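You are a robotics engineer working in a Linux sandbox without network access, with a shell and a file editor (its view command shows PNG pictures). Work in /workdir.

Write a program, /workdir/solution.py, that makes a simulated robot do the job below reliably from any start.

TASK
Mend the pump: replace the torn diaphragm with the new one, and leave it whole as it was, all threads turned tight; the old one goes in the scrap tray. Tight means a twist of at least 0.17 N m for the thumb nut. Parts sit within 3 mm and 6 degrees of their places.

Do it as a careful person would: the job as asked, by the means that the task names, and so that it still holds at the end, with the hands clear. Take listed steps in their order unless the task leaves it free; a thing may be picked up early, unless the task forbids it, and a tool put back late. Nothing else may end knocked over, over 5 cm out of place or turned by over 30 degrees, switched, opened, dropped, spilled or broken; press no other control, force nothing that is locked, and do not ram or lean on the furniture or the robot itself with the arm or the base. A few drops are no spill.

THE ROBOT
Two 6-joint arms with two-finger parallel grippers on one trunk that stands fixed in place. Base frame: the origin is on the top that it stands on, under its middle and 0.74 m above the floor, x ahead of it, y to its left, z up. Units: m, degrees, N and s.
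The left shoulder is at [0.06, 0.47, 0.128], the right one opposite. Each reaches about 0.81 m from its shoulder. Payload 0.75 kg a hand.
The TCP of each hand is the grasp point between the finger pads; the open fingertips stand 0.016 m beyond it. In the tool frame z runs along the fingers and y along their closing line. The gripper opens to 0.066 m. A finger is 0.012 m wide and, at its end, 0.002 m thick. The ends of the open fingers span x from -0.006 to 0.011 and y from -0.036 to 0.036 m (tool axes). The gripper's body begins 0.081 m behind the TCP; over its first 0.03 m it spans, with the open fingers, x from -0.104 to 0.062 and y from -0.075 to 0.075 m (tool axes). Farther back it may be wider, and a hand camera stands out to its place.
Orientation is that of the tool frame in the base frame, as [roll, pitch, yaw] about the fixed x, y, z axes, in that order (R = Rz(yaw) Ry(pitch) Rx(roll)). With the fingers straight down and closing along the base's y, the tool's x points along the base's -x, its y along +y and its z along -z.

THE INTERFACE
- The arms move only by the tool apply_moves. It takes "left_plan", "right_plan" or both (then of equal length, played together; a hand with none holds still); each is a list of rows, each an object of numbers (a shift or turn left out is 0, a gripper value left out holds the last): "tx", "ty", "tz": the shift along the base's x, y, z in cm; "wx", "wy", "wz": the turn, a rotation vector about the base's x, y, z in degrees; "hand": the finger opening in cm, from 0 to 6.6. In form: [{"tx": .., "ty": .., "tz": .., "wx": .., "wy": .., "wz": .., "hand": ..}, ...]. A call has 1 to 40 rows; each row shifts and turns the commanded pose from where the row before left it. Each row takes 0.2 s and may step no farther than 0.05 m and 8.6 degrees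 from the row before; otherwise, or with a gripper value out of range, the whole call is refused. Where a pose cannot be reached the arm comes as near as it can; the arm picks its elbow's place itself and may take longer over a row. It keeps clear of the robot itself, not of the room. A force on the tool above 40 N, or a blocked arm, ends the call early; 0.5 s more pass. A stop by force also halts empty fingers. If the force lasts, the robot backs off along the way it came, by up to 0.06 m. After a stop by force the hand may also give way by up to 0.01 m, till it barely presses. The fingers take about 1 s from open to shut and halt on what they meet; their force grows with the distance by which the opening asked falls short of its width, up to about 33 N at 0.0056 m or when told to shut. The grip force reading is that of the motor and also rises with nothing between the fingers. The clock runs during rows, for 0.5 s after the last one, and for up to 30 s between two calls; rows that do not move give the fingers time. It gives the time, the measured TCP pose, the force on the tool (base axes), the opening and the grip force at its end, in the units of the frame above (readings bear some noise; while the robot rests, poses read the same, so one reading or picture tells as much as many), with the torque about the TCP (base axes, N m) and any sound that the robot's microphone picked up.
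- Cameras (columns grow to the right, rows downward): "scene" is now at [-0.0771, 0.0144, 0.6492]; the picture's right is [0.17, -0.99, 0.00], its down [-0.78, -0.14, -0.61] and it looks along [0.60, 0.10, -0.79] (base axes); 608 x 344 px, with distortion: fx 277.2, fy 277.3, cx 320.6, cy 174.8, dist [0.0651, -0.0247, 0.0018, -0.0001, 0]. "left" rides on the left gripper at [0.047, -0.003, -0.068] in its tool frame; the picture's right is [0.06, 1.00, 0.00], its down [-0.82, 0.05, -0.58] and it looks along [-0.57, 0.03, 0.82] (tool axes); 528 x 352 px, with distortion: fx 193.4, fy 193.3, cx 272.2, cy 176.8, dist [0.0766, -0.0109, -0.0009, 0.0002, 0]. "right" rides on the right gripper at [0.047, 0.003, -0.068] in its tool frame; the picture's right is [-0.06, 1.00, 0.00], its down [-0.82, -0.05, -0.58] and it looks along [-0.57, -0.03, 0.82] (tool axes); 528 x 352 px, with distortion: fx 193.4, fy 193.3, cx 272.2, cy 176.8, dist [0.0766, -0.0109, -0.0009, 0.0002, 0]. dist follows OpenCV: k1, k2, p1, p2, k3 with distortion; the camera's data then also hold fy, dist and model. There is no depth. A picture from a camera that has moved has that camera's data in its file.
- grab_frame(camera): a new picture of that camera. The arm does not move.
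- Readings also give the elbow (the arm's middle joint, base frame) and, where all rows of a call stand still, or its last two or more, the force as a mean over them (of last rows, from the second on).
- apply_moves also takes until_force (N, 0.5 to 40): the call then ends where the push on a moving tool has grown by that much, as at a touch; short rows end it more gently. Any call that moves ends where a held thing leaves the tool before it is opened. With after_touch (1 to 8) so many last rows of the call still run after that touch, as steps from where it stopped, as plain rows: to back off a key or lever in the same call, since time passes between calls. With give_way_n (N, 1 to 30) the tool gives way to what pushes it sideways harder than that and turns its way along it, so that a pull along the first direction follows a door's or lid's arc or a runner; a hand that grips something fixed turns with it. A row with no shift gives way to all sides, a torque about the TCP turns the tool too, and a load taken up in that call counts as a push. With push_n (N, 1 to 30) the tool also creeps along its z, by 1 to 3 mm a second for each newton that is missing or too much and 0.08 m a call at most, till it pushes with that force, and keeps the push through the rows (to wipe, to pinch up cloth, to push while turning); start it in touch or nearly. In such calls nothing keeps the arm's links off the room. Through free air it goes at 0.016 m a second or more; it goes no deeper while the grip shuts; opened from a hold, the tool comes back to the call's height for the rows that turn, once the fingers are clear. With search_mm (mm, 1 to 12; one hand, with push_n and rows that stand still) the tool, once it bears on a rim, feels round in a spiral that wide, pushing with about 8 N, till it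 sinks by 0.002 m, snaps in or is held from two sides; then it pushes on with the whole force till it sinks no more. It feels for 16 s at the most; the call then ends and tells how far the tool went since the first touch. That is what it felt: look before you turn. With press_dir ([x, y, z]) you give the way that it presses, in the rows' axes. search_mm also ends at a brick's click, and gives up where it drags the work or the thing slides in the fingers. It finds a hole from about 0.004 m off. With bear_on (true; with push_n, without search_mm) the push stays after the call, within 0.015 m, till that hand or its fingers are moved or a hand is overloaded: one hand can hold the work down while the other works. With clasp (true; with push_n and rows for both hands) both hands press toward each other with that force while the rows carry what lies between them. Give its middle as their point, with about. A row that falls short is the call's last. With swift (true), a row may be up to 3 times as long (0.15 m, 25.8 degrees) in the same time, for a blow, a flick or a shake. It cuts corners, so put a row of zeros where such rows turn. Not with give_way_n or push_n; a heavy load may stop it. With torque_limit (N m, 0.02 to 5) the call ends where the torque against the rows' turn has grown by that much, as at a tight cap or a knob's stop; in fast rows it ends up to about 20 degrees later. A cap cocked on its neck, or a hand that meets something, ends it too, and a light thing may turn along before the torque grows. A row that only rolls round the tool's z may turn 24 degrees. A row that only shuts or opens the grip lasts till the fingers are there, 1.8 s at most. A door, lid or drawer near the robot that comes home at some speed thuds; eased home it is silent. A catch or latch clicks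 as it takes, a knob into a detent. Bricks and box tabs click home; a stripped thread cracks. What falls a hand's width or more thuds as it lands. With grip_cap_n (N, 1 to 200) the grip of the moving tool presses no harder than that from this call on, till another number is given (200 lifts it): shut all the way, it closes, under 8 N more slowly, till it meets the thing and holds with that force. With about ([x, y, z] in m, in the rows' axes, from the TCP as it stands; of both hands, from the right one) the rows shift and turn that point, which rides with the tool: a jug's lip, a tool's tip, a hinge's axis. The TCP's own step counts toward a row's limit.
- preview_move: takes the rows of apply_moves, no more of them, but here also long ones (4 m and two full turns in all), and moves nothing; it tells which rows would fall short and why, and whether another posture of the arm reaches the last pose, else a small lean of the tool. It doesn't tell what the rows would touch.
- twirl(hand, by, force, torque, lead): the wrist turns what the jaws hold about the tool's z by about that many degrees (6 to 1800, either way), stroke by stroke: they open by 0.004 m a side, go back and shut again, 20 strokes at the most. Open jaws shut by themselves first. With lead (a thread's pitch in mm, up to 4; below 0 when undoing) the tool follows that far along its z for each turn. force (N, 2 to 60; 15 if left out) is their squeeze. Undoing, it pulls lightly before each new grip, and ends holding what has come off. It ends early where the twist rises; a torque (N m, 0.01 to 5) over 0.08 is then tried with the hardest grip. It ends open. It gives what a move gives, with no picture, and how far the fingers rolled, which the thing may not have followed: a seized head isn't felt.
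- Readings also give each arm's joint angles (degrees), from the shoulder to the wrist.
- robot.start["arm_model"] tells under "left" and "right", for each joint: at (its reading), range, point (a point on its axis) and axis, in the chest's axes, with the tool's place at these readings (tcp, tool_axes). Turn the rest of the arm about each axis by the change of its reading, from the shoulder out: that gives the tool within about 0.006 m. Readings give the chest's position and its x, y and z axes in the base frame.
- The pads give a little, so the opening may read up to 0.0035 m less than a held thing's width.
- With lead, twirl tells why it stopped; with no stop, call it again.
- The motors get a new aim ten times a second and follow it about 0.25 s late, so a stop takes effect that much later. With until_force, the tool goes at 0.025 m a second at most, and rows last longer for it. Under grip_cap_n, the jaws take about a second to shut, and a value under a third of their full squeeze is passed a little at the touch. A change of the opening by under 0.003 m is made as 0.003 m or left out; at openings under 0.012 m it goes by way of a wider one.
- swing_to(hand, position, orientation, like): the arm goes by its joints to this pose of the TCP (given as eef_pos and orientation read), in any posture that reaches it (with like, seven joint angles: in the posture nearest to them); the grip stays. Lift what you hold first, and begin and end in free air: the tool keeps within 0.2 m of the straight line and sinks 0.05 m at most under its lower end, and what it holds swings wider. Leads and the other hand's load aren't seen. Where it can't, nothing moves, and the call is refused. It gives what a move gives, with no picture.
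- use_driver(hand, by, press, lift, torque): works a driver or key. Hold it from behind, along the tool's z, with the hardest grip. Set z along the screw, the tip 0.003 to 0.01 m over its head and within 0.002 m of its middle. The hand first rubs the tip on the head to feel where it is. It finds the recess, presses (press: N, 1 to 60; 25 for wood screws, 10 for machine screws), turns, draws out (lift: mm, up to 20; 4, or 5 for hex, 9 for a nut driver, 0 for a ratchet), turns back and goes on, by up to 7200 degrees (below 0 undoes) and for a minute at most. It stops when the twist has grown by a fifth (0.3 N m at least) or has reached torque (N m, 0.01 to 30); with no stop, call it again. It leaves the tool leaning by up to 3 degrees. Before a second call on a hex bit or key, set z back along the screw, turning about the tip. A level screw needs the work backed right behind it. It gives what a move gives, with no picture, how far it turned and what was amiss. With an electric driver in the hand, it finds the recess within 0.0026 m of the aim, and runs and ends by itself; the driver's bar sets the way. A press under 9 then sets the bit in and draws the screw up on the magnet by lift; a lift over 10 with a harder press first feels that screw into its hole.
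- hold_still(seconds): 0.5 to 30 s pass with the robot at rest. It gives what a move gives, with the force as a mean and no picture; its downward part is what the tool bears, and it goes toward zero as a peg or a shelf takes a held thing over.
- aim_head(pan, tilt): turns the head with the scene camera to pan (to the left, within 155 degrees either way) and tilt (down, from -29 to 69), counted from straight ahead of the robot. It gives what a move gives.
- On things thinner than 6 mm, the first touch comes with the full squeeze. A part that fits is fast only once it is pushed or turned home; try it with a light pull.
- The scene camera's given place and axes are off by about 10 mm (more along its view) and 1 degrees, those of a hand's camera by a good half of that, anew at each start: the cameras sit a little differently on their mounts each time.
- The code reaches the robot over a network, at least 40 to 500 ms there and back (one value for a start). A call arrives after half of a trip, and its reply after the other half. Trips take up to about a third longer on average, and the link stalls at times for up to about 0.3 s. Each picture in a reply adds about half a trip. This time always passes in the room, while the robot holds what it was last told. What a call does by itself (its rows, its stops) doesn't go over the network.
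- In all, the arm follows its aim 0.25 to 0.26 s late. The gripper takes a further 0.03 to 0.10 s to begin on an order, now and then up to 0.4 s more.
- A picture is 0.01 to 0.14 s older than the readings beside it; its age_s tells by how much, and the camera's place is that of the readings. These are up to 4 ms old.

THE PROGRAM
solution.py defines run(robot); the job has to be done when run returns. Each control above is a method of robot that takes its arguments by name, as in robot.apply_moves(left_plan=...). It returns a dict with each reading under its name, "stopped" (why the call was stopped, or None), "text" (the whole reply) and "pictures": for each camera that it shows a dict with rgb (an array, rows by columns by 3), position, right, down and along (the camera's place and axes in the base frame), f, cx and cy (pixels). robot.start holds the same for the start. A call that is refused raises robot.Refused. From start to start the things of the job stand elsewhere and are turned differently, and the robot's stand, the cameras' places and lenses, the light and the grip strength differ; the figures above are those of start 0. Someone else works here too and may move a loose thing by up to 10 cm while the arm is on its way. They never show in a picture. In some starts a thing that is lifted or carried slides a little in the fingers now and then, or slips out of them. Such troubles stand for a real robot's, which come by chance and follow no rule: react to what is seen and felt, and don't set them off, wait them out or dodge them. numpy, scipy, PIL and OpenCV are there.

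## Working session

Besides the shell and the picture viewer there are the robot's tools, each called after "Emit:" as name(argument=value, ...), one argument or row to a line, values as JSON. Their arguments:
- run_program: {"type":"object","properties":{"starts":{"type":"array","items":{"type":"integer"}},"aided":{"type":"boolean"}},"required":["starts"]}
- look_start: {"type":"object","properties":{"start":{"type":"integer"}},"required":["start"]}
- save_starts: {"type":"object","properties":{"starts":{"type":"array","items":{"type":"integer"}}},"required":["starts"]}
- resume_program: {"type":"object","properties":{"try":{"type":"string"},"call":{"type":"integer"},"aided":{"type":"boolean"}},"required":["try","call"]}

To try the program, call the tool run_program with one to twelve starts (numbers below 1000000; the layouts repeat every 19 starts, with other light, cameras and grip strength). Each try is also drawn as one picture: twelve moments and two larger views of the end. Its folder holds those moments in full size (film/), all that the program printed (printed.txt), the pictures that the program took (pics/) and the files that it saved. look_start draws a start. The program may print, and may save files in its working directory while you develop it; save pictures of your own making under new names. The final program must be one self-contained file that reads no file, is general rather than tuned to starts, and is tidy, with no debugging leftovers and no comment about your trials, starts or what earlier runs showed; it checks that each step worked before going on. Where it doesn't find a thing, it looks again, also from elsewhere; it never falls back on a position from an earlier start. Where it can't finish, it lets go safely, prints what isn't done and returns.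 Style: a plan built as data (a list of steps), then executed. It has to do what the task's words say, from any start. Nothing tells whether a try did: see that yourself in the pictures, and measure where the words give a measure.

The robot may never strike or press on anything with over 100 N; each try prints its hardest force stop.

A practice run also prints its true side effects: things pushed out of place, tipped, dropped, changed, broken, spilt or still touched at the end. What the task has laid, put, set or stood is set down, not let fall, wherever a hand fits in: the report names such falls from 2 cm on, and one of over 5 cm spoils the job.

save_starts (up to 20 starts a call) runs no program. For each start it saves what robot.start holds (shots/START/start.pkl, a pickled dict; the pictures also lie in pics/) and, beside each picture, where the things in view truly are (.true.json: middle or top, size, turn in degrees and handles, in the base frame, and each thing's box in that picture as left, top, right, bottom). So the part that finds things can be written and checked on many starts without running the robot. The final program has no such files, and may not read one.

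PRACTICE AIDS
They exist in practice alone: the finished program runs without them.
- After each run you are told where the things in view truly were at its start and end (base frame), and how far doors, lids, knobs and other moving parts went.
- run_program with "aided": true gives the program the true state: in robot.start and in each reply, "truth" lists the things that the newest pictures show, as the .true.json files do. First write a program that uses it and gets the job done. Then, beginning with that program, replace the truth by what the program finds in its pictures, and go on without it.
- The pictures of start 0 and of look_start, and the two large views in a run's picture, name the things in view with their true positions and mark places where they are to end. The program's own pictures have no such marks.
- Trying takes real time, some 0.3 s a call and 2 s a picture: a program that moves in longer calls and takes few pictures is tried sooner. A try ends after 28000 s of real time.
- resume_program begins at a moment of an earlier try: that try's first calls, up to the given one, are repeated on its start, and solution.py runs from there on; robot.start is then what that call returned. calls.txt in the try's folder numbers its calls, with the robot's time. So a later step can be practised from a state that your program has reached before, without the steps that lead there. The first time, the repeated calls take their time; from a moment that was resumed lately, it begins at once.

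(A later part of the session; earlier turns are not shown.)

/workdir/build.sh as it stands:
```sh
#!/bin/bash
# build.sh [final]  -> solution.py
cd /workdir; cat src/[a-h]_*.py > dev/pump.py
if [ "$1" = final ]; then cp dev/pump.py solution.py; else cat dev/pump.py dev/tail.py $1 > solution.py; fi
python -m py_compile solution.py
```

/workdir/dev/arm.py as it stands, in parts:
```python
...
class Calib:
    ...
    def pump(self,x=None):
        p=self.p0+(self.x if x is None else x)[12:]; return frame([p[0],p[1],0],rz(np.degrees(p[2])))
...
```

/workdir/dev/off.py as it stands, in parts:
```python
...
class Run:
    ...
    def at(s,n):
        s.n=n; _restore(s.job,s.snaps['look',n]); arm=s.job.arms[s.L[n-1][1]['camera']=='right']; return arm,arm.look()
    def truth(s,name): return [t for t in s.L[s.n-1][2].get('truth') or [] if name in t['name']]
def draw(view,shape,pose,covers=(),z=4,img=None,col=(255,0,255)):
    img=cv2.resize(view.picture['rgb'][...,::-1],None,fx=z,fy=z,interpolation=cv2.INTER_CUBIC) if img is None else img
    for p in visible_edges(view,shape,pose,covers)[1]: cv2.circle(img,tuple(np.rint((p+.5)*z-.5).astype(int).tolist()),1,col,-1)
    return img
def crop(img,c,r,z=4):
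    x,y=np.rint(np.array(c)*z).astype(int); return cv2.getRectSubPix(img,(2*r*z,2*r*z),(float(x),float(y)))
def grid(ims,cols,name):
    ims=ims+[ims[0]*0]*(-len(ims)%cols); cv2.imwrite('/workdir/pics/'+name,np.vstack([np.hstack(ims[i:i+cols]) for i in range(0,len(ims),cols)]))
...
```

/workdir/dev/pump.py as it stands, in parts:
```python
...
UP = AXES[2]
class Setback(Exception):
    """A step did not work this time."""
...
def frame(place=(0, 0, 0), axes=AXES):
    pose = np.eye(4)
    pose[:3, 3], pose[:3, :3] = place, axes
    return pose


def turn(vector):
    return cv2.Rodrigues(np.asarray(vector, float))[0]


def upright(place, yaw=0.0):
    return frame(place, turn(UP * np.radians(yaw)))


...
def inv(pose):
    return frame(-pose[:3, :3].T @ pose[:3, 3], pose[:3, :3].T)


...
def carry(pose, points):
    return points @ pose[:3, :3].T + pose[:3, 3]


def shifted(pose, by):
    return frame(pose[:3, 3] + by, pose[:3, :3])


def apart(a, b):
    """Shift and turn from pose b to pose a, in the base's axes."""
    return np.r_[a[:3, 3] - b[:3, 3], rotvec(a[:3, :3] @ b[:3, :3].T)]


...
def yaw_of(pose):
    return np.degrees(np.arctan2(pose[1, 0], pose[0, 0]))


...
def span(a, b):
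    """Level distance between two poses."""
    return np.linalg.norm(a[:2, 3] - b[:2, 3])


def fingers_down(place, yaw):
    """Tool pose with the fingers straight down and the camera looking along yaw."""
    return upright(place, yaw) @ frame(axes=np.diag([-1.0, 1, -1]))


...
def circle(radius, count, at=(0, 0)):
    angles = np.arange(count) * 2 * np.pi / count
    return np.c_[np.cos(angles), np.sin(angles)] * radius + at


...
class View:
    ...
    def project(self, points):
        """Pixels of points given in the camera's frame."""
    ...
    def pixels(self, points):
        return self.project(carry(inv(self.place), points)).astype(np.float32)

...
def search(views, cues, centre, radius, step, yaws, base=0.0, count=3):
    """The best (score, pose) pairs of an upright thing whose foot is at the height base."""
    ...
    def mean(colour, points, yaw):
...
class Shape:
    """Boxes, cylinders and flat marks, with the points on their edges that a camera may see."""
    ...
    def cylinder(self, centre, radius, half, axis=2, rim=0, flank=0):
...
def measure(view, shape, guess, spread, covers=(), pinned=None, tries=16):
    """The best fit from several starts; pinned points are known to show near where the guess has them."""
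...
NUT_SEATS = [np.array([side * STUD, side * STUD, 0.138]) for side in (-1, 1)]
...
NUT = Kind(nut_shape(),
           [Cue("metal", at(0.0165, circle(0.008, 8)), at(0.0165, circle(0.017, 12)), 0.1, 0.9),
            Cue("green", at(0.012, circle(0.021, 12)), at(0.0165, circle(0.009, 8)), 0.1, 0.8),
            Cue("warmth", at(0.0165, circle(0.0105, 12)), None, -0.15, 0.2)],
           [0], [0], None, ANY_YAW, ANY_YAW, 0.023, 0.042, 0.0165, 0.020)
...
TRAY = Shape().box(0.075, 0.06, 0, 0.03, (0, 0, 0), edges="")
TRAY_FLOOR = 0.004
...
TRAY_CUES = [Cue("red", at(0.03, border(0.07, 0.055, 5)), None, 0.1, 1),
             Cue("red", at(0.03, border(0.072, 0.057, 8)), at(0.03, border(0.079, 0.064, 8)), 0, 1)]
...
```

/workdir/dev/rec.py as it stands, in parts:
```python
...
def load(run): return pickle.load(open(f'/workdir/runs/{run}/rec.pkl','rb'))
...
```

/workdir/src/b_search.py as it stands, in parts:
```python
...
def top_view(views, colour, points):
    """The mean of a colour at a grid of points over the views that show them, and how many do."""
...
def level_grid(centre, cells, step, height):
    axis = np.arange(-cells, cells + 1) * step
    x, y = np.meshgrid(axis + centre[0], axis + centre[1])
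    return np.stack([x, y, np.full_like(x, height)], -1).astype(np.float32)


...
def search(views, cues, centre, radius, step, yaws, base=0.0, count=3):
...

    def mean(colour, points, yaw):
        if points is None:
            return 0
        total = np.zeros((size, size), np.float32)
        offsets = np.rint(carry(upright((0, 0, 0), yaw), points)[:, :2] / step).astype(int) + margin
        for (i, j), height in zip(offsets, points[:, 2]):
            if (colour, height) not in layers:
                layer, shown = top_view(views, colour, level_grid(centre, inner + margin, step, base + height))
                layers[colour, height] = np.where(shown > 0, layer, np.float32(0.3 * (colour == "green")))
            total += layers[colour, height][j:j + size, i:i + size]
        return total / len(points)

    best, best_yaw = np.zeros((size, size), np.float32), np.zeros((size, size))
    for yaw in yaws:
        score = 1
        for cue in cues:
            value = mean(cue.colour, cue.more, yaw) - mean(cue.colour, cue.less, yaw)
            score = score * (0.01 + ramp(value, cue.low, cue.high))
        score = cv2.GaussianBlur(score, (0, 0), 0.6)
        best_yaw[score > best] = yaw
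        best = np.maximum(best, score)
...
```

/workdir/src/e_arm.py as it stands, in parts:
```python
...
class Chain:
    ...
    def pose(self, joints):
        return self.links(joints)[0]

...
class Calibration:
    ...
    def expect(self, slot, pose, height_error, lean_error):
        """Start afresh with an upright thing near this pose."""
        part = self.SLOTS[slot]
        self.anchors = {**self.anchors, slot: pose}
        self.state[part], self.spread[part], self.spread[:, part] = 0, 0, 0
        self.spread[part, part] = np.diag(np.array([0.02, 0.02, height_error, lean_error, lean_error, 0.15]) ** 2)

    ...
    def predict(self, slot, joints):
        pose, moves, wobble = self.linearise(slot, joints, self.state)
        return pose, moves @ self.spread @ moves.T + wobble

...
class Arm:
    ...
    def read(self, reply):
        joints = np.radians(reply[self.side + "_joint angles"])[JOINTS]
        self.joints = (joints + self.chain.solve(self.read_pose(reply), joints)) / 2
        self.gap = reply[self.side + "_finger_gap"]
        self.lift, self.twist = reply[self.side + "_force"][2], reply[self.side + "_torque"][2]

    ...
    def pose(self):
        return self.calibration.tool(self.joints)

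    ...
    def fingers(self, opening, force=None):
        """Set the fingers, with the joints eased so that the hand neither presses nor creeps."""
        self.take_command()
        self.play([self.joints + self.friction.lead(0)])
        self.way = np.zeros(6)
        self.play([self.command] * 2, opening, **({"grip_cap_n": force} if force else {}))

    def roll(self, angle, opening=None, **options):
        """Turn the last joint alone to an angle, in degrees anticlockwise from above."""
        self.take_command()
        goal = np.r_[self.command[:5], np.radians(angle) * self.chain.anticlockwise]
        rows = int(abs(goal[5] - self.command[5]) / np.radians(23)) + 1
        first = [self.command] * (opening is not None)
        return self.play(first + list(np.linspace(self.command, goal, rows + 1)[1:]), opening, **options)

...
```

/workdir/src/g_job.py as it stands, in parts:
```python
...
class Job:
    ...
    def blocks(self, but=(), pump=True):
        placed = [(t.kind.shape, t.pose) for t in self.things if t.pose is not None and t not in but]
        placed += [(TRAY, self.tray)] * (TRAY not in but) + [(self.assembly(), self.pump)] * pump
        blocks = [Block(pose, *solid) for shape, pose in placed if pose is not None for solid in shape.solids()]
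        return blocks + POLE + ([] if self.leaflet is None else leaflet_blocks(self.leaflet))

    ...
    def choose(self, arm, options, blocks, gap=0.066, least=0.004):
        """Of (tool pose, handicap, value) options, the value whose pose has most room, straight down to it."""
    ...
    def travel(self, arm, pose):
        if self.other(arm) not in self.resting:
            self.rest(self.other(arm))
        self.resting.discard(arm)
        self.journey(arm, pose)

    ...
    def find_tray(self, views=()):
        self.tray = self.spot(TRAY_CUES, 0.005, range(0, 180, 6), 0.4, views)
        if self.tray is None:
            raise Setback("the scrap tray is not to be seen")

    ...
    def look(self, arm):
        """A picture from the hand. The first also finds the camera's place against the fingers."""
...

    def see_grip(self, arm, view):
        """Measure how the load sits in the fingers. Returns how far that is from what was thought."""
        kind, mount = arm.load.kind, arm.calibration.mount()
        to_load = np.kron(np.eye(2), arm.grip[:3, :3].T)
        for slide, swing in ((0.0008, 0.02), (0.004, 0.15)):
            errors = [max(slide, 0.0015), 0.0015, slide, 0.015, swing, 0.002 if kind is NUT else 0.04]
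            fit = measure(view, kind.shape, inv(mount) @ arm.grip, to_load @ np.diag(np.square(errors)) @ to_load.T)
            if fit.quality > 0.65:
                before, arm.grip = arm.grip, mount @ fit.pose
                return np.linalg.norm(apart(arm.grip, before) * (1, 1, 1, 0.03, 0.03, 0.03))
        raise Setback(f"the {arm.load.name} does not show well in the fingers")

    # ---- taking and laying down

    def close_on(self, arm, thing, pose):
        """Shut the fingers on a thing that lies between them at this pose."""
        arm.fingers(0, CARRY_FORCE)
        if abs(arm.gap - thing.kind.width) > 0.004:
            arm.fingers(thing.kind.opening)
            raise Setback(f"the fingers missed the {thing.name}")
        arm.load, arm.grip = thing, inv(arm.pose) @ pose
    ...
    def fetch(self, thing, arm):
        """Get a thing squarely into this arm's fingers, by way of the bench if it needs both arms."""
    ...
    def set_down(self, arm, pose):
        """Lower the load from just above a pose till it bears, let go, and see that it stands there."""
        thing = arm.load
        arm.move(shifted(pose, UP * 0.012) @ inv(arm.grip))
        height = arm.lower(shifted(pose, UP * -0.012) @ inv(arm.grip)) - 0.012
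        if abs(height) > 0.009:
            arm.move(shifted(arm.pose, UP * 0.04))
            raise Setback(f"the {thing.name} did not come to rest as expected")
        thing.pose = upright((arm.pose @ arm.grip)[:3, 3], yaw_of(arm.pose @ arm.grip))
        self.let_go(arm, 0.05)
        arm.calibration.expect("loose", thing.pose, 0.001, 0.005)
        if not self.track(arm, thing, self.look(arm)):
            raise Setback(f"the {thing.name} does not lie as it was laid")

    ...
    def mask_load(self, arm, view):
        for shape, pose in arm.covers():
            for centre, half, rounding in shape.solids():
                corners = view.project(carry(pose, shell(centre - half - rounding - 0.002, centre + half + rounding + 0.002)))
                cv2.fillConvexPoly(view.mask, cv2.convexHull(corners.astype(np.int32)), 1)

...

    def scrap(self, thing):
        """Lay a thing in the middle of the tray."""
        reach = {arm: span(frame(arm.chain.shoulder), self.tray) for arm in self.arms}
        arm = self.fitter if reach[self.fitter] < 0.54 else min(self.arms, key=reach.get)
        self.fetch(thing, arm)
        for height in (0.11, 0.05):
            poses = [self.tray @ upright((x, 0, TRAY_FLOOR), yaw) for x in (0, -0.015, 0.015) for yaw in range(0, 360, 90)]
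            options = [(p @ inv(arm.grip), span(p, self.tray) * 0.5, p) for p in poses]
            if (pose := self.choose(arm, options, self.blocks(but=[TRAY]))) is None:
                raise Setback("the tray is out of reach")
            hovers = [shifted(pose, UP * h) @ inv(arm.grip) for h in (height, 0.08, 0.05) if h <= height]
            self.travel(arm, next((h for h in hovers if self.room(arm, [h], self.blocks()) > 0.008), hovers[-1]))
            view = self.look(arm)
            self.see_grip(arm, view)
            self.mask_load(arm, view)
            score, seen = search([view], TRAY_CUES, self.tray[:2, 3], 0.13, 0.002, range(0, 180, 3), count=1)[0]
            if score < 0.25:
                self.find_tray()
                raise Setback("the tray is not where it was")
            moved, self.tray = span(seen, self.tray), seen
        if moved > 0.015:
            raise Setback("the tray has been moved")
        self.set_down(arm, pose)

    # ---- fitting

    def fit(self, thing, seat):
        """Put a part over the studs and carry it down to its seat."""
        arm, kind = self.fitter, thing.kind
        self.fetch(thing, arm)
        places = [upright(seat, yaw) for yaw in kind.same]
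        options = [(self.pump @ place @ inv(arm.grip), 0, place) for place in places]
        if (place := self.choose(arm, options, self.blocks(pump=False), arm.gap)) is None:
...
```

```bash
cd /workdir/dev; cat > t2.py <<'E'
from off import *
import time
def nut_shape():
    shape = Shape().cylinder((0, 0, 0.01125), 0.012, 0.00525, rim=32, flank=4)
    shape.cylinder((0, 0, 0.003), 0.006, 0.003, rim=14, flank=2)
    return shape.ring((0, 0, 0.0165), 0.0026, 12).ring((0,0,0),0.0026,12,-UP)
SH=nut_shape(); MID=UP*0.01125
def lying(place,yaw,tilt):
    tipped=frame(axes=turn((0,np.radians(tilt),0)))@frame(-MID)
    return upright(place,yaw)@shifted(tipped,-UP*carry(tipped,SH.edges[:,:3])[:,2].min())
def labels(view,pose,z=2):
    lab=np.zeros((view.height*z,view.width*z),np.uint8); eye=inv(pose)[:3,3]; k=[0]
    def paint(points):
        k[0]+=1; cv2.fillConvexPoly(lab,np.rint(((view.project(carry(pose,points))+.5)*z-.5)*16).astype(np.int32),k[0],shift=4)
    parts=[(0.006,0,0.006),(0.012,0.006,0.0165)]
    for r,a,b in parts if eye[2]>0.006 else parts[::-1]:
        ring=circle(r,36)
        for i in range(0,36,3):
            arc=np.roll(ring,-i,0)[:4]
            if arc.mean(0)@(eye[:2]-arc.mean(0))>-0.003*np.linalg.norm(eye)*r*80: paint(np.vstack([at(a,arc),at(b,arc[::-1])]))
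        for h,s in ((a,-1),(b,1)):
            if (eye[2]-h)*s>0:
                paint(at(h,ring))
                if h!=0.006: paint(at(h,circle(0.0026,12)))
    return lab
def explained(view,pose,centre,rad,z=2):
    lab=labels(view,pose,z); img=cv2.resize(np.log(view.image+20),None,fx=z,fy=z)
    win=np.zeros_like(lab); cv2.circle(win,tuple(np.rint(centre*z).astype(int).tolist()),int(rad*z),1,-1)
    m=(win>0)&(cv2.resize(view.mask,None,fx=z,fy=z)==0); l=lab[m]; c=img[m]
    means=np.stack([np.bincount(l,c[:,i])/np.maximum(np.bincount(l),1) for i in range(3)],1)
    return 1-((c-means[l])**2).sum()/((c-c.mean(0))**2).sum()
def classify(arm,view,place):
    res=[]; mid=carry(inv(view.place),np.array(place)+UP*0.011); centre=view.project(mid); rad=0.02*view.picture['f']/mid[2]
    for tilt,yaw in [(0,0),(180,0)]+list(product((45,90),range(0,360,30))):
        arm.calibration.expect('loose',lying(place,yaw,tilt),0.001,0.004)
        R=np.kron(np.eye(2),arm.calibration.anchors['loose'][:3,:3].T)
        arm.calibration.spread[18:,18:]=R@np.diag(np.array([.02,.02,.001,.004,.004,.15])**2)@R.T
        guess,spread=arm.calibration.predict('loose',arm.joints)
        fit=measure(view,SH,guess,spread,(),at(0.011,circle(0.015,2)),tries=4)
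        res.append((explained(view,fit.pose,centre,rad),fit.quality,tilt,yaw,fit.pose))
    return res,centre
if __name__=='__main__':
    r=Run('028_start0'); ims=[]
    for n in (241,502,506,517,522,526,531,545,554,588):
        arm,view=r.at(n)
        for t in r.truth('nut'):
            hit=search([view],NUT.cues,t['centre'][:2],0.02,0.0015,[0],count=1)[0]
            if hit[0]<0.45: continue
            t0=time.time(); res,c=classify(arm,view,hit[1][:3,3])
            best={k:max(x for x in [(y[0],y[1],y[3],i) for i,y in enumerate(res) if y[2]==k]) for k in (0,45,90,180)}
            print(n,'true',t['tilt'],'blob %.2f'%hit[0],' | '.join('%d: e%.2f q%.2f y%d'%(k,*v[:3]) for k,v in best.items()),'%.1fs'%(time.time()-t0))
            for k,v in best.items(): ims.append(crop(draw(view,SH,res[v[3]][4]),c,35))
    grid(ims[:32],8,'m1.png')
E
python t2.py
```

```text
241 true 0 blob 1.01 0: e0.67 q0.75 y0 | 45: e0.64 q0.52 y150 | 90: e0.46 q0.45 y180 | 180: e0.60 q0.54 y0 1.0s
502 true 90 blob 0.80 0: e0.29 q0.62 y0 | 45: e0.54 q0.58 y300 | 90: e0.73 q0.77 y120 | 180: e0.57 q0.55 y0 1.0s
502 true 0 blob 1.01 0: e0.76 q0.80 y0 | 45: e0.45 q0.45 y300 | 90: e0.50 q0.54 y0 | 180: e0.70 q0.47 y0 1.0s
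506 true 90 blob 0.88 0: e0.33 q0.65 y0 | 45: e0.56 q0.64 y300 | 90: e0.74 q0.55 y330 | 180: e0.57 q0.47 y0 1.0s
517 true 90 blob 0.80 0: e0.40 q0.42 y0 | 45: e0.49 q0.50 y240 | 90: e0.63 q0.55 y330 | 180: e0.46 q0.46 y0 1.0s
522 true 90 blob 0.84 0: e0.31 q0.70 y0 | 45: e0.64 q0.58 y300 | 90: e0.77 q0.67 y330 | 180: e0.60 q0.55 y0 0.9s
522 true 0 blob 1.01 0: e0.77 q0.80 y0 | 45: e0.45 q0.45 y270 | 90: e0.50 q0.60 y0 | 180: e0.72 q0.56 y0 1.0s
526 true 90 blob 0.88 0: e0.32 q0.60 y0 | 45: e0.58 q0.58 y300 | 90: e0.72 q0.61 y300 | 180: e0.44 q0.59 y0 1.0s
531 true 90 blob 0.84 0: e0.32 q0.71 y0 | 45: e0.64 q0.66 y300 | 90: e0.76 q0.67 y330 | 180: e0.60 q0.57 y0 0.9s
531 true 0 blob 1.01 0: e0.75 q0.78 y0 | 45: e0.47 q0.45 y270 | 90: e0.49 q0.50 y0 | 180: e0.70 q0.53 y0 0.9s
545 true 90 blob 0.82 0: e0.39 q0.42 y0 | 45: e0.48 q0.50 y240 | 90: e0.63 q0.58 y330 | 180: e0.52 q0.46 y0 1.0s
554 true 90 blob 0.88 0: e0.33 q0.55 y0 | 45: e0.56 q0.53 y300 | 90: e0.74 q0.62 y300 | 180: e0.58 q0.54 y0 1.0s
588 true 90 blob 0.89 0: e0.34 q0.57 y0 | 45: e0.58 q0.57 y300 | 90: e0.73 q0.53 y330 | 180: e0.58 q0.50 y0 1.0s
```

View /workdir/pics/m1.png

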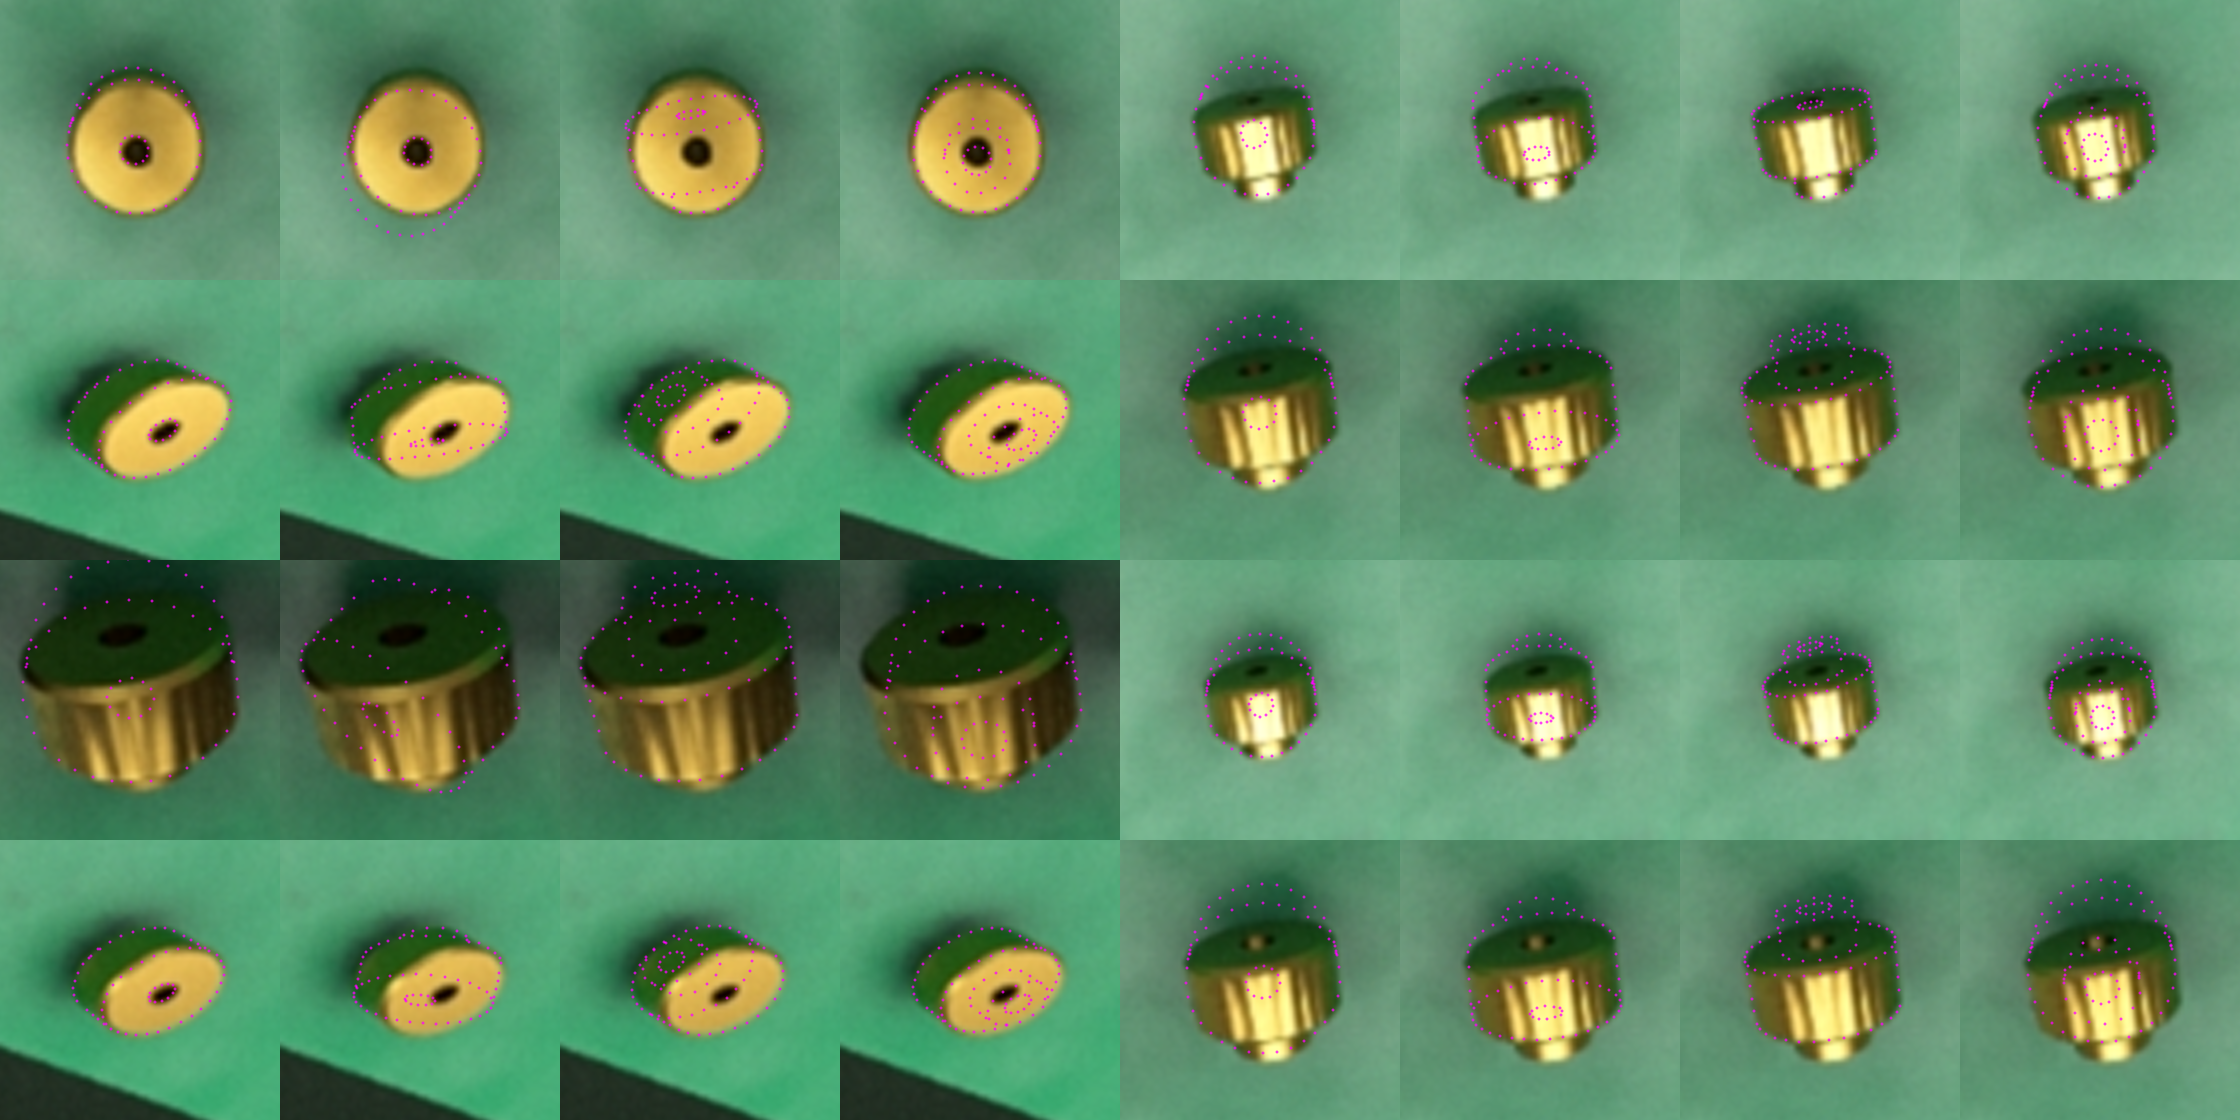

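```bash
cd /workdir/dev; cat > t3.py <<'E'
from off import *
import glob,json
r=Run('028_start0'); ims=[]
def show(rgb,c):
    img=cv2.GaussianBlur(rgb.astype(np.float32),(0,0),0.6); L=np.log(img+8); b=L[...,2]-L[...,1]; rr=L[...,0]-L[...,1]; w=L[...,0]-L[...,2]
    out=[rgb[...,::-1]]+[np.repeat(np.clip(x*160+160,0,255).astype(np.uint8)[...,None],3,2) for x in (b,rr,w-0.2)]
    return [crop(cv2.resize(np.ascontiguousarray(o),None,fx=3,fy=3,interpolation=cv2.INTER_CUBIC),c,35,3) for o in out]
for n in (241,502,506,517):
    arm,view=r.at(n)
    for t in r.truth('nut'):
        c=view.pixels(np.array([t['centre']]))[0]
        if 20<c[0]<510 and 20<c[1]<200: ims+=show(view.picture['rgb'],c)
grid(ims,8,'m1.png')
E
python t3.py; ls ../runs/005_start12/pics ../runs/006_start11/pics ../runs/024_start7/pics | grep -v json | tr '\n' ' '
```

```text
../runs/005_start12/pics: 000_left.png 000_right.png 000_scene.png  ../runs/006_start11/pics: 000_left.png 000_right.png 000_scene.png 011_left.png 016_left.png 024_left.png 030_left.png 037_left.png 046_left.png 053_left.png 058_left.png 060_left.png 063_left.png 073_right.png 081_right.png 086_right.png 092_right.png 100_right.png 108_right.png 116_right.png 121_right.png 123_right.png 126_right.png  ../runs/024_start7/pics: 000_left.png 000_right.png 000_scene.png 
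```

View /workdir/pics/m1.png

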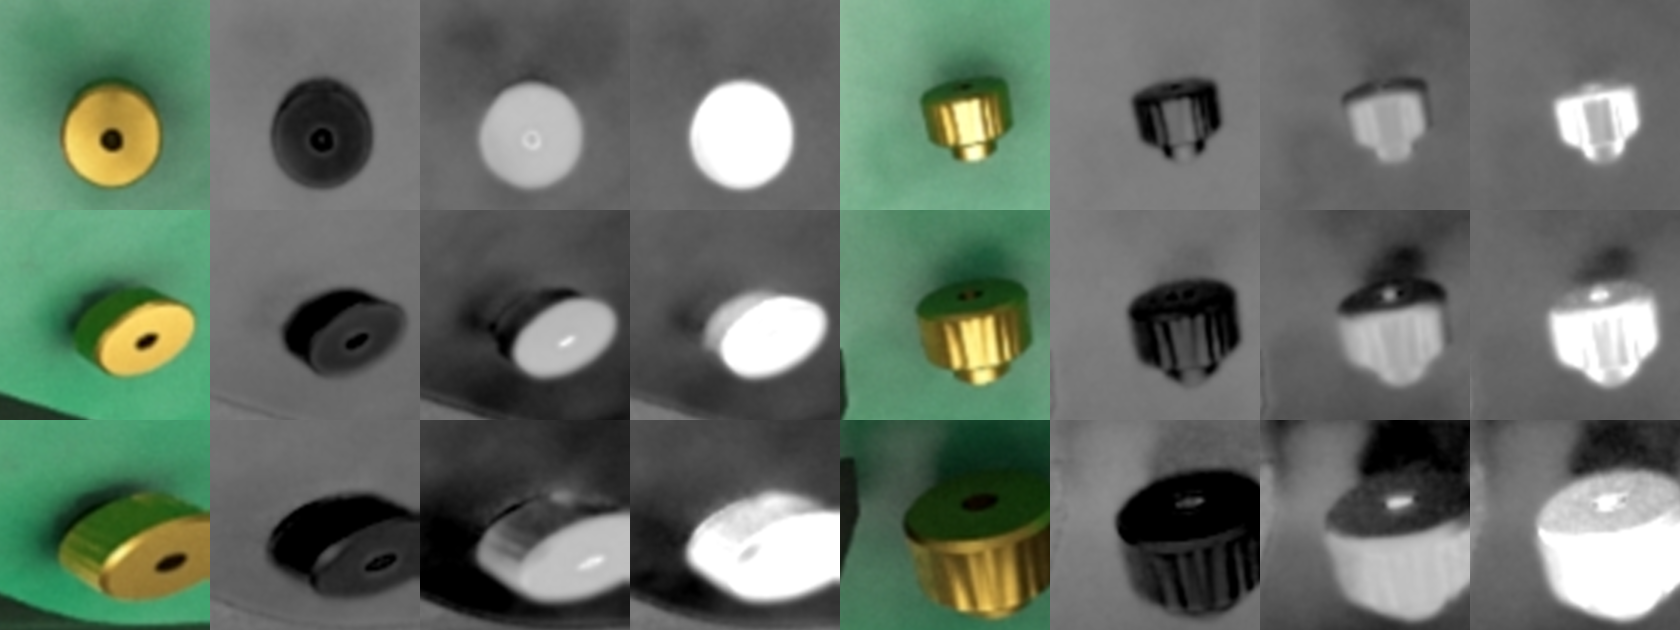

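```bash
cd /workdir; python - <<'E'
import re
s=open('src/g_job.py').read()
a=s.index("    def see_grip(self"); b=s.index("    # ---- taking and laying down")
s=s[:a]+'''    def see_grip(self, arm, view):
        """Measure how the load sits in the fingers. Returns how far that is from what was thought."""
        kind, mount = arm.load.kind, arm.calibration.mount()
        to_load, down, fits = np.kron(np.eye(2), arm.grip[:3, :3].T), -arm.pose[2, :3] * (1, 0, 1), []
        for slide in (0, 0.002, 0.006, 0.010, 0.014, 0.018):
            errors = [0.0015, 0.0015, 0.003 if slide else 0.001, 0.015, 0.15 if slide else 0.02, 0.04]
            guess = inv(mount) @ shifted(arm.grip, down * slide)
            fit = measure(view, kind.shape, guess, to_load @ np.diag(np.square(errors)) @ to_load.T, tries=8)
            fits.append((fit.quality + 0.08 * (slide == 0), fit))
            if fit.quality > 0.78:
                break
        fit = max(fits, key=lambda scored: scored[0])[1]
        if fit.quality < 0.55:
            raise Setback(f"the {arm.load.name} does not show well in the fingers")
        before, arm.grip = arm.grip, mount @ fit.pose
        return np.linalg.norm(apart(arm.grip, before) * (1, 1, 1, 0.03, 0.03, 0.03))

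'''+s[b:]
s=s.replace('''        thing.pose = upright((arm.pose @ arm.grip)[:3, 3], yaw_of(arm.pose @ arm.grip))
''','''        thing.pose = upright((*(arm.pose @ arm.grip)[:2, 3], pose[2, 3]), yaw_of(arm.pose @ arm.grip))
''').replace('arm.calibration.expect("loose", thing.pose, 0.001, 0.005)','arm.calibration.expect("loose", thing.pose, 0.002, 0.005)')
a=s.index("    def scrap(self"); b=s.index("    # ---- fitting")
s=s[:a]+'''    def see_tray(self, arm):
        """Look at the tray past the load, from where one whole end or side of it shows."""
        stands = [fingers_down((*self.tray[:2, 3], 0.14), yaw) @ frame((-0.1, 0, 0)) for yaw in range(0, 360, 30)]
        stand = self.choose(arm, [(pose, 0.1 * span(pose, arm.pose), pose) for pose in stands], self.blocks())
        if stand is None:
            raise Setback("the tray is out of reach")
        self.travel(arm, stand)
        view = self.look(arm)
        self.see_grip(arm, view)
        self.mask_load(arm, view)
        score, seen = search([view], TRAY_CUES, self.tray[:2, 3], 0.13, 0.002, range(0, 180, 3), count=1)[0]
        if score < 0.3:
            self.find_tray()
            raise Setback("the tray is not where it was")
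        moved, self.tray = span(seen, self.tray), seen
        if moved > 0.04:
            raise Setback("the tray has been moved")

    def scrap(self, thing):
        """Lay a thing in the middle of the tray."""
        reach = {arm: span(frame(arm.chain.shoulder), self.tray) for arm in self.arms}
        arm = self.fitter if reach[self.fitter] < 0.54 else min(self.arms, key=reach.get)
        self.fetch(thing, arm)
        self.see_tray(arm)
        places = [self.tray @ upright((x, 0, TRAY_FLOOR), yaw) for x in (0, -0.015, 0.015) for yaw in range(0, 360, 90)]
        options = [(p @ inv(arm.grip), span(p, self.tray) * 0.5, p) for p in places]
        if (pose := self.choose(arm, options, self.blocks(but=[TRAY]))) is None:
            raise Setback("the tray is out of reach")
        self.travel(arm, shifted(pose, UP * 0.05) @ inv(arm.grip))
        self.see_grip(arm, self.look(arm))
        self.set_down(arm, pose)

'''+s[b:]
open('src/g_job.py','w').write(s)
s=open('src/b_search.py').read()
s=s.replace('np.float32(0.3 * (colour == "green"))','np.float32(0.3 * (colour in ("green", "red")))')
open('src/b_search.py','w').write(s)
E
./build.sh; cd dev; cat > t4.py <<'E'
from off import *
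r=Run('028_start0')
for n in (311,315,319,321,323,325):
    arm,view=r.at(n); r.job.mask_load(arm,view)
    print(n,arm.pose[:3,3]*1e3,[('%.2f'%s,p[:2,3]*1e3,yaw_of(p)) for s,p in search([view],TRAY_CUES,(0.41,0.15),0.13,0.002,range(0,180,3),count=2)])
for n in r.looks:
    arm,view=r.at(n)
    if arm.load: r.job.see_grip(arm,view)
print('\n'.join(l for l in _OUT if 'search' not in l))
E
python t4.py
```

```text
311 [405.5 143.  131.9] [('0.45', array([402., 136.]), np.float64(75.0)), ('0.43', array([428., 232.]), np.float64(75.0))]
315 [396.4 117.6 127.2] [('0.43', array([394., 110.]), np.float64(75.0)), ('0.41', array([422., 208.]), np.float64(75.0))]
319 [397.3  91.1 129.8] [('0.43', array([394.,  84.]), np.float64(81.0)), ('0.41', array([410., 182.]), np.float64(81.0))]
321 [394.8  81.5  71.7] [('0.35', array([392.,  66.]), np.float64(84.0)), ('0.32', array([410., 182.]), np.float64(81.0))]
323 [392.7  64.7 130.3] [('0.43', array([406., 160.]), np.float64(78.0)), ('0.39', array([394.,  56.]), np.float64(90.0))]
325 [406.9 159.2  70.7] [('0.53', array([408., 158.]), np.float64(75.0)), ('0.34', array([428., 260.]), np.float64(81.0))]
Traceback (most recent call last):
  File "/workdir/dev/t4.py", line 9, in <module>
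    print('\n'.join(l for l in _OUT if 'search' not in l))
                               ^^^^
NameError: name '_OUT' is not defined
```

```bash
cd /workdir; python - <<'E'
s=open('src/b_search.py').read()
a=s.index("    def mean(colour"); b=s.index("    best, best_yaw")
s=s[:a]+'''    def mean(colour, points, yaw):
        """Over the points that show; where under half of them do, it fades to zero."""
        if points is None:
            return 0
        total = np.zeros((2, size, size), np.float32)
        offsets = np.rint(carry(upright((0, 0, 0), yaw), points)[:, :2] / step).astype(int) + margin
        for (i, j), height in zip(offsets, points[:, 2]):
            if (colour, height) not in layers:
                layer, shown = top_view(views, colour, level_grid(centre, inner + margin, step, base + height))
                layers[colour, height] = np.array([layer, shown > 0], np.float32)
            total += layers[colour, height][:, j:j + size, i:i + size]
        return total[0] / np.maximum(total[1], len(points) / 2)

'''+s[b:]
open('src/b_search.py','w').write(s)
E
./build.sh; cd dev; sed -i 's/^print(.\\n.\.join(l for l in _OUT.*/flush()/' t4.py; python t4.py | grep -v search | cut -c1-150; cat s3.py
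```

```text
311 [405.5 143.  131.9] [('0.82', array([402., 136.]), np.float64(75.0)), ('0.80', array([428., 232.]), np.float64(75.0))]
315 [396.4 117.6 127.2] [('0.80', array([394., 110.]), np.float64(75.0)), ('0.76', array([422., 208.]), np.float64(75.0))]
319 [397.3  91.1 129.8] [('0.80', array([394.,  84.]), np.float64(81.0)), ('0.78', array([410., 182.]), np.float64(81.0))]
321 [394.8  81.5  71.7] [('0.57', array([410., 182.]), np.float64(81.0)), ('0.49', array([376.,  82.]), np.float64(0.0))]
323 [392.7  64.7 130.3] [('0.75', array([406., 160.]), np.float64(78.0)), ('0.73', array([394.,  56.]), np.float64(90.0))]
325 [406.9 159.2  70.7] [('0.93', array([408., 158.]), np.float64(75.0)), ('0.59', array([428., 260.]), np.float64(81.0))]
   0       fit#0 q0.72 [ 0.4  0.4  0.2  0.1 -0.3  0. ]
   0       fit#1 q0.92 [-0.5  0.1  2.6 -1.5  4.8  0. ]
   0     grip [ 0.4  0.1 16.3  1.1  5.2 17.2] gap 0.0224 world [157.7  69.5 166.7] y45.9 l5.1
   0       fit#2 q0.49 [-0.4 -0.4 -0.   0.1 -0.1 -0. ]
   0       fit#3 q0.86 [ -1.8  -0.9 -10.7  -2.    5.6  -0. ]
   0     grip [ 2.2  0.  30.3  0.9  6.  19.7] gap 0.0224 world [157.4 120.2 154.6] y45.4 l5.9
   0       fit#4 q0.51 [-0.5 -0.3 -0.2  0.  -0.  -0. ]
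   0       fit#5 q0.79 [ -1.7  -1.  -10.6  -1.9   5.4  -0. ]
   0     grip [ 2.   0.  30.2  0.8  5.7 19.7] gap 0.0224 world [346.2 351.8  31.9] y-30.2 l6.0
   0       fit#6 q0.96 [-0.6 -0.1  0.9 -0.1 -0.1  0. ]
   0     grip [  2.3   0.1  26.    0.4   0.4 180. ] gap 0.0536 world [158.3  96.2 166.4] y45.2 l0.5
   0       fit#7 q0.98 [ 0.   0.   0.1 -0.   0.1 -0.1]
   0     grip [   2.3    0.1   25.9   -0.3   -0.4 -179.9] gap 0.0536 world [ 90.7 210.7  42.2] y0.7 l0.5
   0       fit#8 q0.81 [0.  0.1 0.6 0.1 0.2 0.1]
   0     grip [   2.    -0.1   17.     0.4    0.3 -179.8] gap 0.0536 world [158.7  94.8 163.7] y45.3 l0.2
   0       fit#9 q0.79 [ 0.  -0.  -0.  -0.1 -0.1  0. ]
   0     grip [   2.    -0.    17.     0.3    0.2 -179.8] gap 0.0536 world [406.2 145.  114.9] y72.2 l0.3
   0       fit#10 q0.79 [ 0.1 -0.   0.1 -0.  -0.1 -0. ]
   0     grip [   2.1   -0.    16.9    0.1    0.2 -179.8] gap 0.0536 world [402.2 135.1  53.8] y74.6 l0.4
   0       fit#11 q0.82 [-0.   0.  -0.1 -0.   0.   0. ]
   0     grip [   2.    -0.    17.     0.2    0.2 -179.8] gap 0.0536 world [396.9 119.6 110.2] y75.2 l0.4
   0       fit#12 q0.82 [ 0.  0.  0.  0. -0.  0.]
   0     grip [   2.    -0.    17.     0.2    0.2 -179.8] gap 0.0536 world [397.1 110.3  56.5] y77.8 l0.2
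   0       fit#13 q0.82 [ 0. -0. -0. -0.  0.  0.]
   0     grip [   2.    -0.    17.     0.2    0.2 -179.8] gap 0.0536 world [397.6  93.2 112.9] y81.3 l0.2
   0       fit#14 q0.81 [ 0. -0.  0.  0. -0. -0.]
   0     grip [   2.    -0.    17.     0.1    0.2 -179.8] gap 0.0536 world [395.1  83.4  54.7] y83.7 l0.3
   0       fit#15 q0.81 [-0.  0. -0. -0.  0.  0.]
   0     grip [   2.    -0.    17.     0.2    0.1 -179.8] gap 0.0536 world [393.   66.7 113.3] y84.4 l0.1
   0       fit#16 q0.82 [ 0.   0.   0.2  0.1  0.2 -0. ]
   0     grip [   2.    -0.1   16.8    0.5    0.3 -179.8] gap 0.0536 world [407.3 161.2  53.9] y78.1 l0.3
   0       fit#17 q0.83 [ 0.   0.1 -0.1  0.1  0.  -0.3]
   0     grip [  1.5   0.   19.   -0.6   0.1 -89.7] gap 0.0536 world [237.5 -79.8  39.2] y160.8 l0.3
   0       fit#18 q0.83 [-0.  -0.2  0.   0.1 -0.  -0.1]
   0     grip [  0.9  -0.   19.5   0.2  -0.2 -89.9] gap 0.0536 world [236.6 -81.2  38.3] y160.0 l0.2
   0       fit#19 q0.83 [-0.  0.  0.  0. -0.  0.]
   0     grip [  0.9  -0.   19.5   0.2  -0.2 -89.9] gap 0.0536 world [160.8 -51.2  44.9] y-149.9 l0.2
   0       fit#20 q0.85 [ 0.   0.  -0.1  0.2  0.   0.2]
   0     grip [  0.6   0.   18.1   0.5  -0.2 -90. ] gap 0.0536 world [163.8 -44.2  30.2] y31.6 l1.5
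   0       fit#21 q0.83 [ 0.  -0.1 -0.1 -0.1 -0.  -0. ]
   0     grip [  0.5   0.   18.2   0.5  -0.4 -90. ] gap 0.0536 world [158.9  94.7 170.2] y45.3 l0.3
   0       fit#22 q0.82 [-0.   0.1  0.   0.1 -0.   0.1]
   0     grip [  0.6  -0.   18.2   0.5  -0.3 -90.1] gap 0.0536 world [158.5  95.  153.2] y45.2 l0.5
   0       fit#23 q0.83 [ 0.1 -0.   0.  -0.1 -0.  -0.1]
   0     grip [  0.5   0.   18.2   0.5  -0.4 -90. ] gap 0.0536 world [158.6  95.1  98.9] y44.8 l0.2
   0       fit#24 q0.95 [ 0.1 -0.1 -0.  -0.1 -0.2 -0. ]
   0     grip [   2.3    0.1   27.5   -0.5   -0.1 -179.7] gap 0.0536 world [ 89.8 209.4  39.9] y-0.2 l0.5
   0       fit#25 q0.94 [-0.  -0.   0.   0.   0.   0.1]
   0     grip [   2.2    0.1   27.5   -0.5   -0.  -179.7] gap 0.0536 world [158.4  93.8 169.2] y45.4 l0.1
   0       fit#26 q0.96 [ 0. -0.  0. -0. -0. -0.]
   0     grip [   2.3    0.1   27.5   -0.5   -0.1 -179.7] gap 0.0536 world [158.1  96.  153.3] y45.1 l0.4
   0       fit#27 q0.81 [ 0.2  0.1  0.1  0.1 -0.6  0. ]
   0     grip [   2.4    0.    27.4   -1.5    0.1 -179.8] gap 0.0536 world [158.5  95.5 110.4] y45.3 l0.5
import pickle,glob,time,sys,numpy as np
np.set_printoptions(precision=3,suppress=True,linewidth=200)
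for f in ('a_geometry','b_search','c_edges','d_parts','e_arm'): exec(open(f'/workdir/src/{f}.py').read())
for d in sorted(glob.glob('/workdir/runs/02[56]_*/scan.pkl'),key=lambda s:int(s.split('start')[1].split('/')[0])):
    st,L=pickle.load(open(d,'rb'))
    class R: start=st
    o=[d.split('/')[3][4:]]
    for side in ('left','right'):
        a=Arm(R,side); m=a.calibration.nominal_mount
        o.append('%s %s %s'%(st[side+'_eef_pos'],np.degrees(a.joints).round().astype(int),Rotation.from_matrix(m[:3,:3]).as_euler('xyz',degrees=True).round(1)))
    V0=View(st['pictures']['scene'])
    r=search([V0],PUMP_CUES,(.25,0),.45,.003,range(0,360,10)); r2=search([V0],DIAPHRAGM.cues,(.25,0),.55,.0025,range(0,90,10))
    print(*o,'%.2f/%.2f %.2f/%.2f'%(r[0][0],r[1][0],r2[0][0],r2[1][0]))
```

```bash
cd /workdir/dev; cat > t5.py <<'E'
from off import *
r=Run('028_start0'); ims=[]
for n in (131,234,41,144,241,506):
    arm,view=r.at(n); mount=arm.calibration.mount()
    if arm.load:
        g=shifted(arm.grip,UP*0.014*(n>200)) if n!=234 else shifted(r.snaps['look',230]['arms'][0]['grip'],UP*0.014)
        to_load=np.kron(np.eye(2),g[:3,:3].T)
        P=measure(view,NUT.shape,inv(mount)@g,to_load@np.diag(np.square([.0015,.0015,.001,.005,.005,.002]))@to_load.T).pose
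    else:
        G=r.job.pump@frame(NUT_SEATS[n>100]) if n<200 else upright((0.3475,0.35,0))
        P=measure(view,NUT.shape,inv(view.place)@G,np.diag(np.square([.003,.003,.001,.005,.005,.002]))).pose
    c=view.project(carry(P,UP*0.012)); z=8
    ims.append(crop(cv2.resize(view.picture['rgb'][...,::-1],None,fx=z,fy=z,interpolation=cv2.INTER_CUBIC),c,36,z)); ims.append(crop(draw(view,NUT.shape,P,z=z),c,36,z))
grid(ims,4,'m1.png')
E
python t5.py
```

```text
(no output)
```

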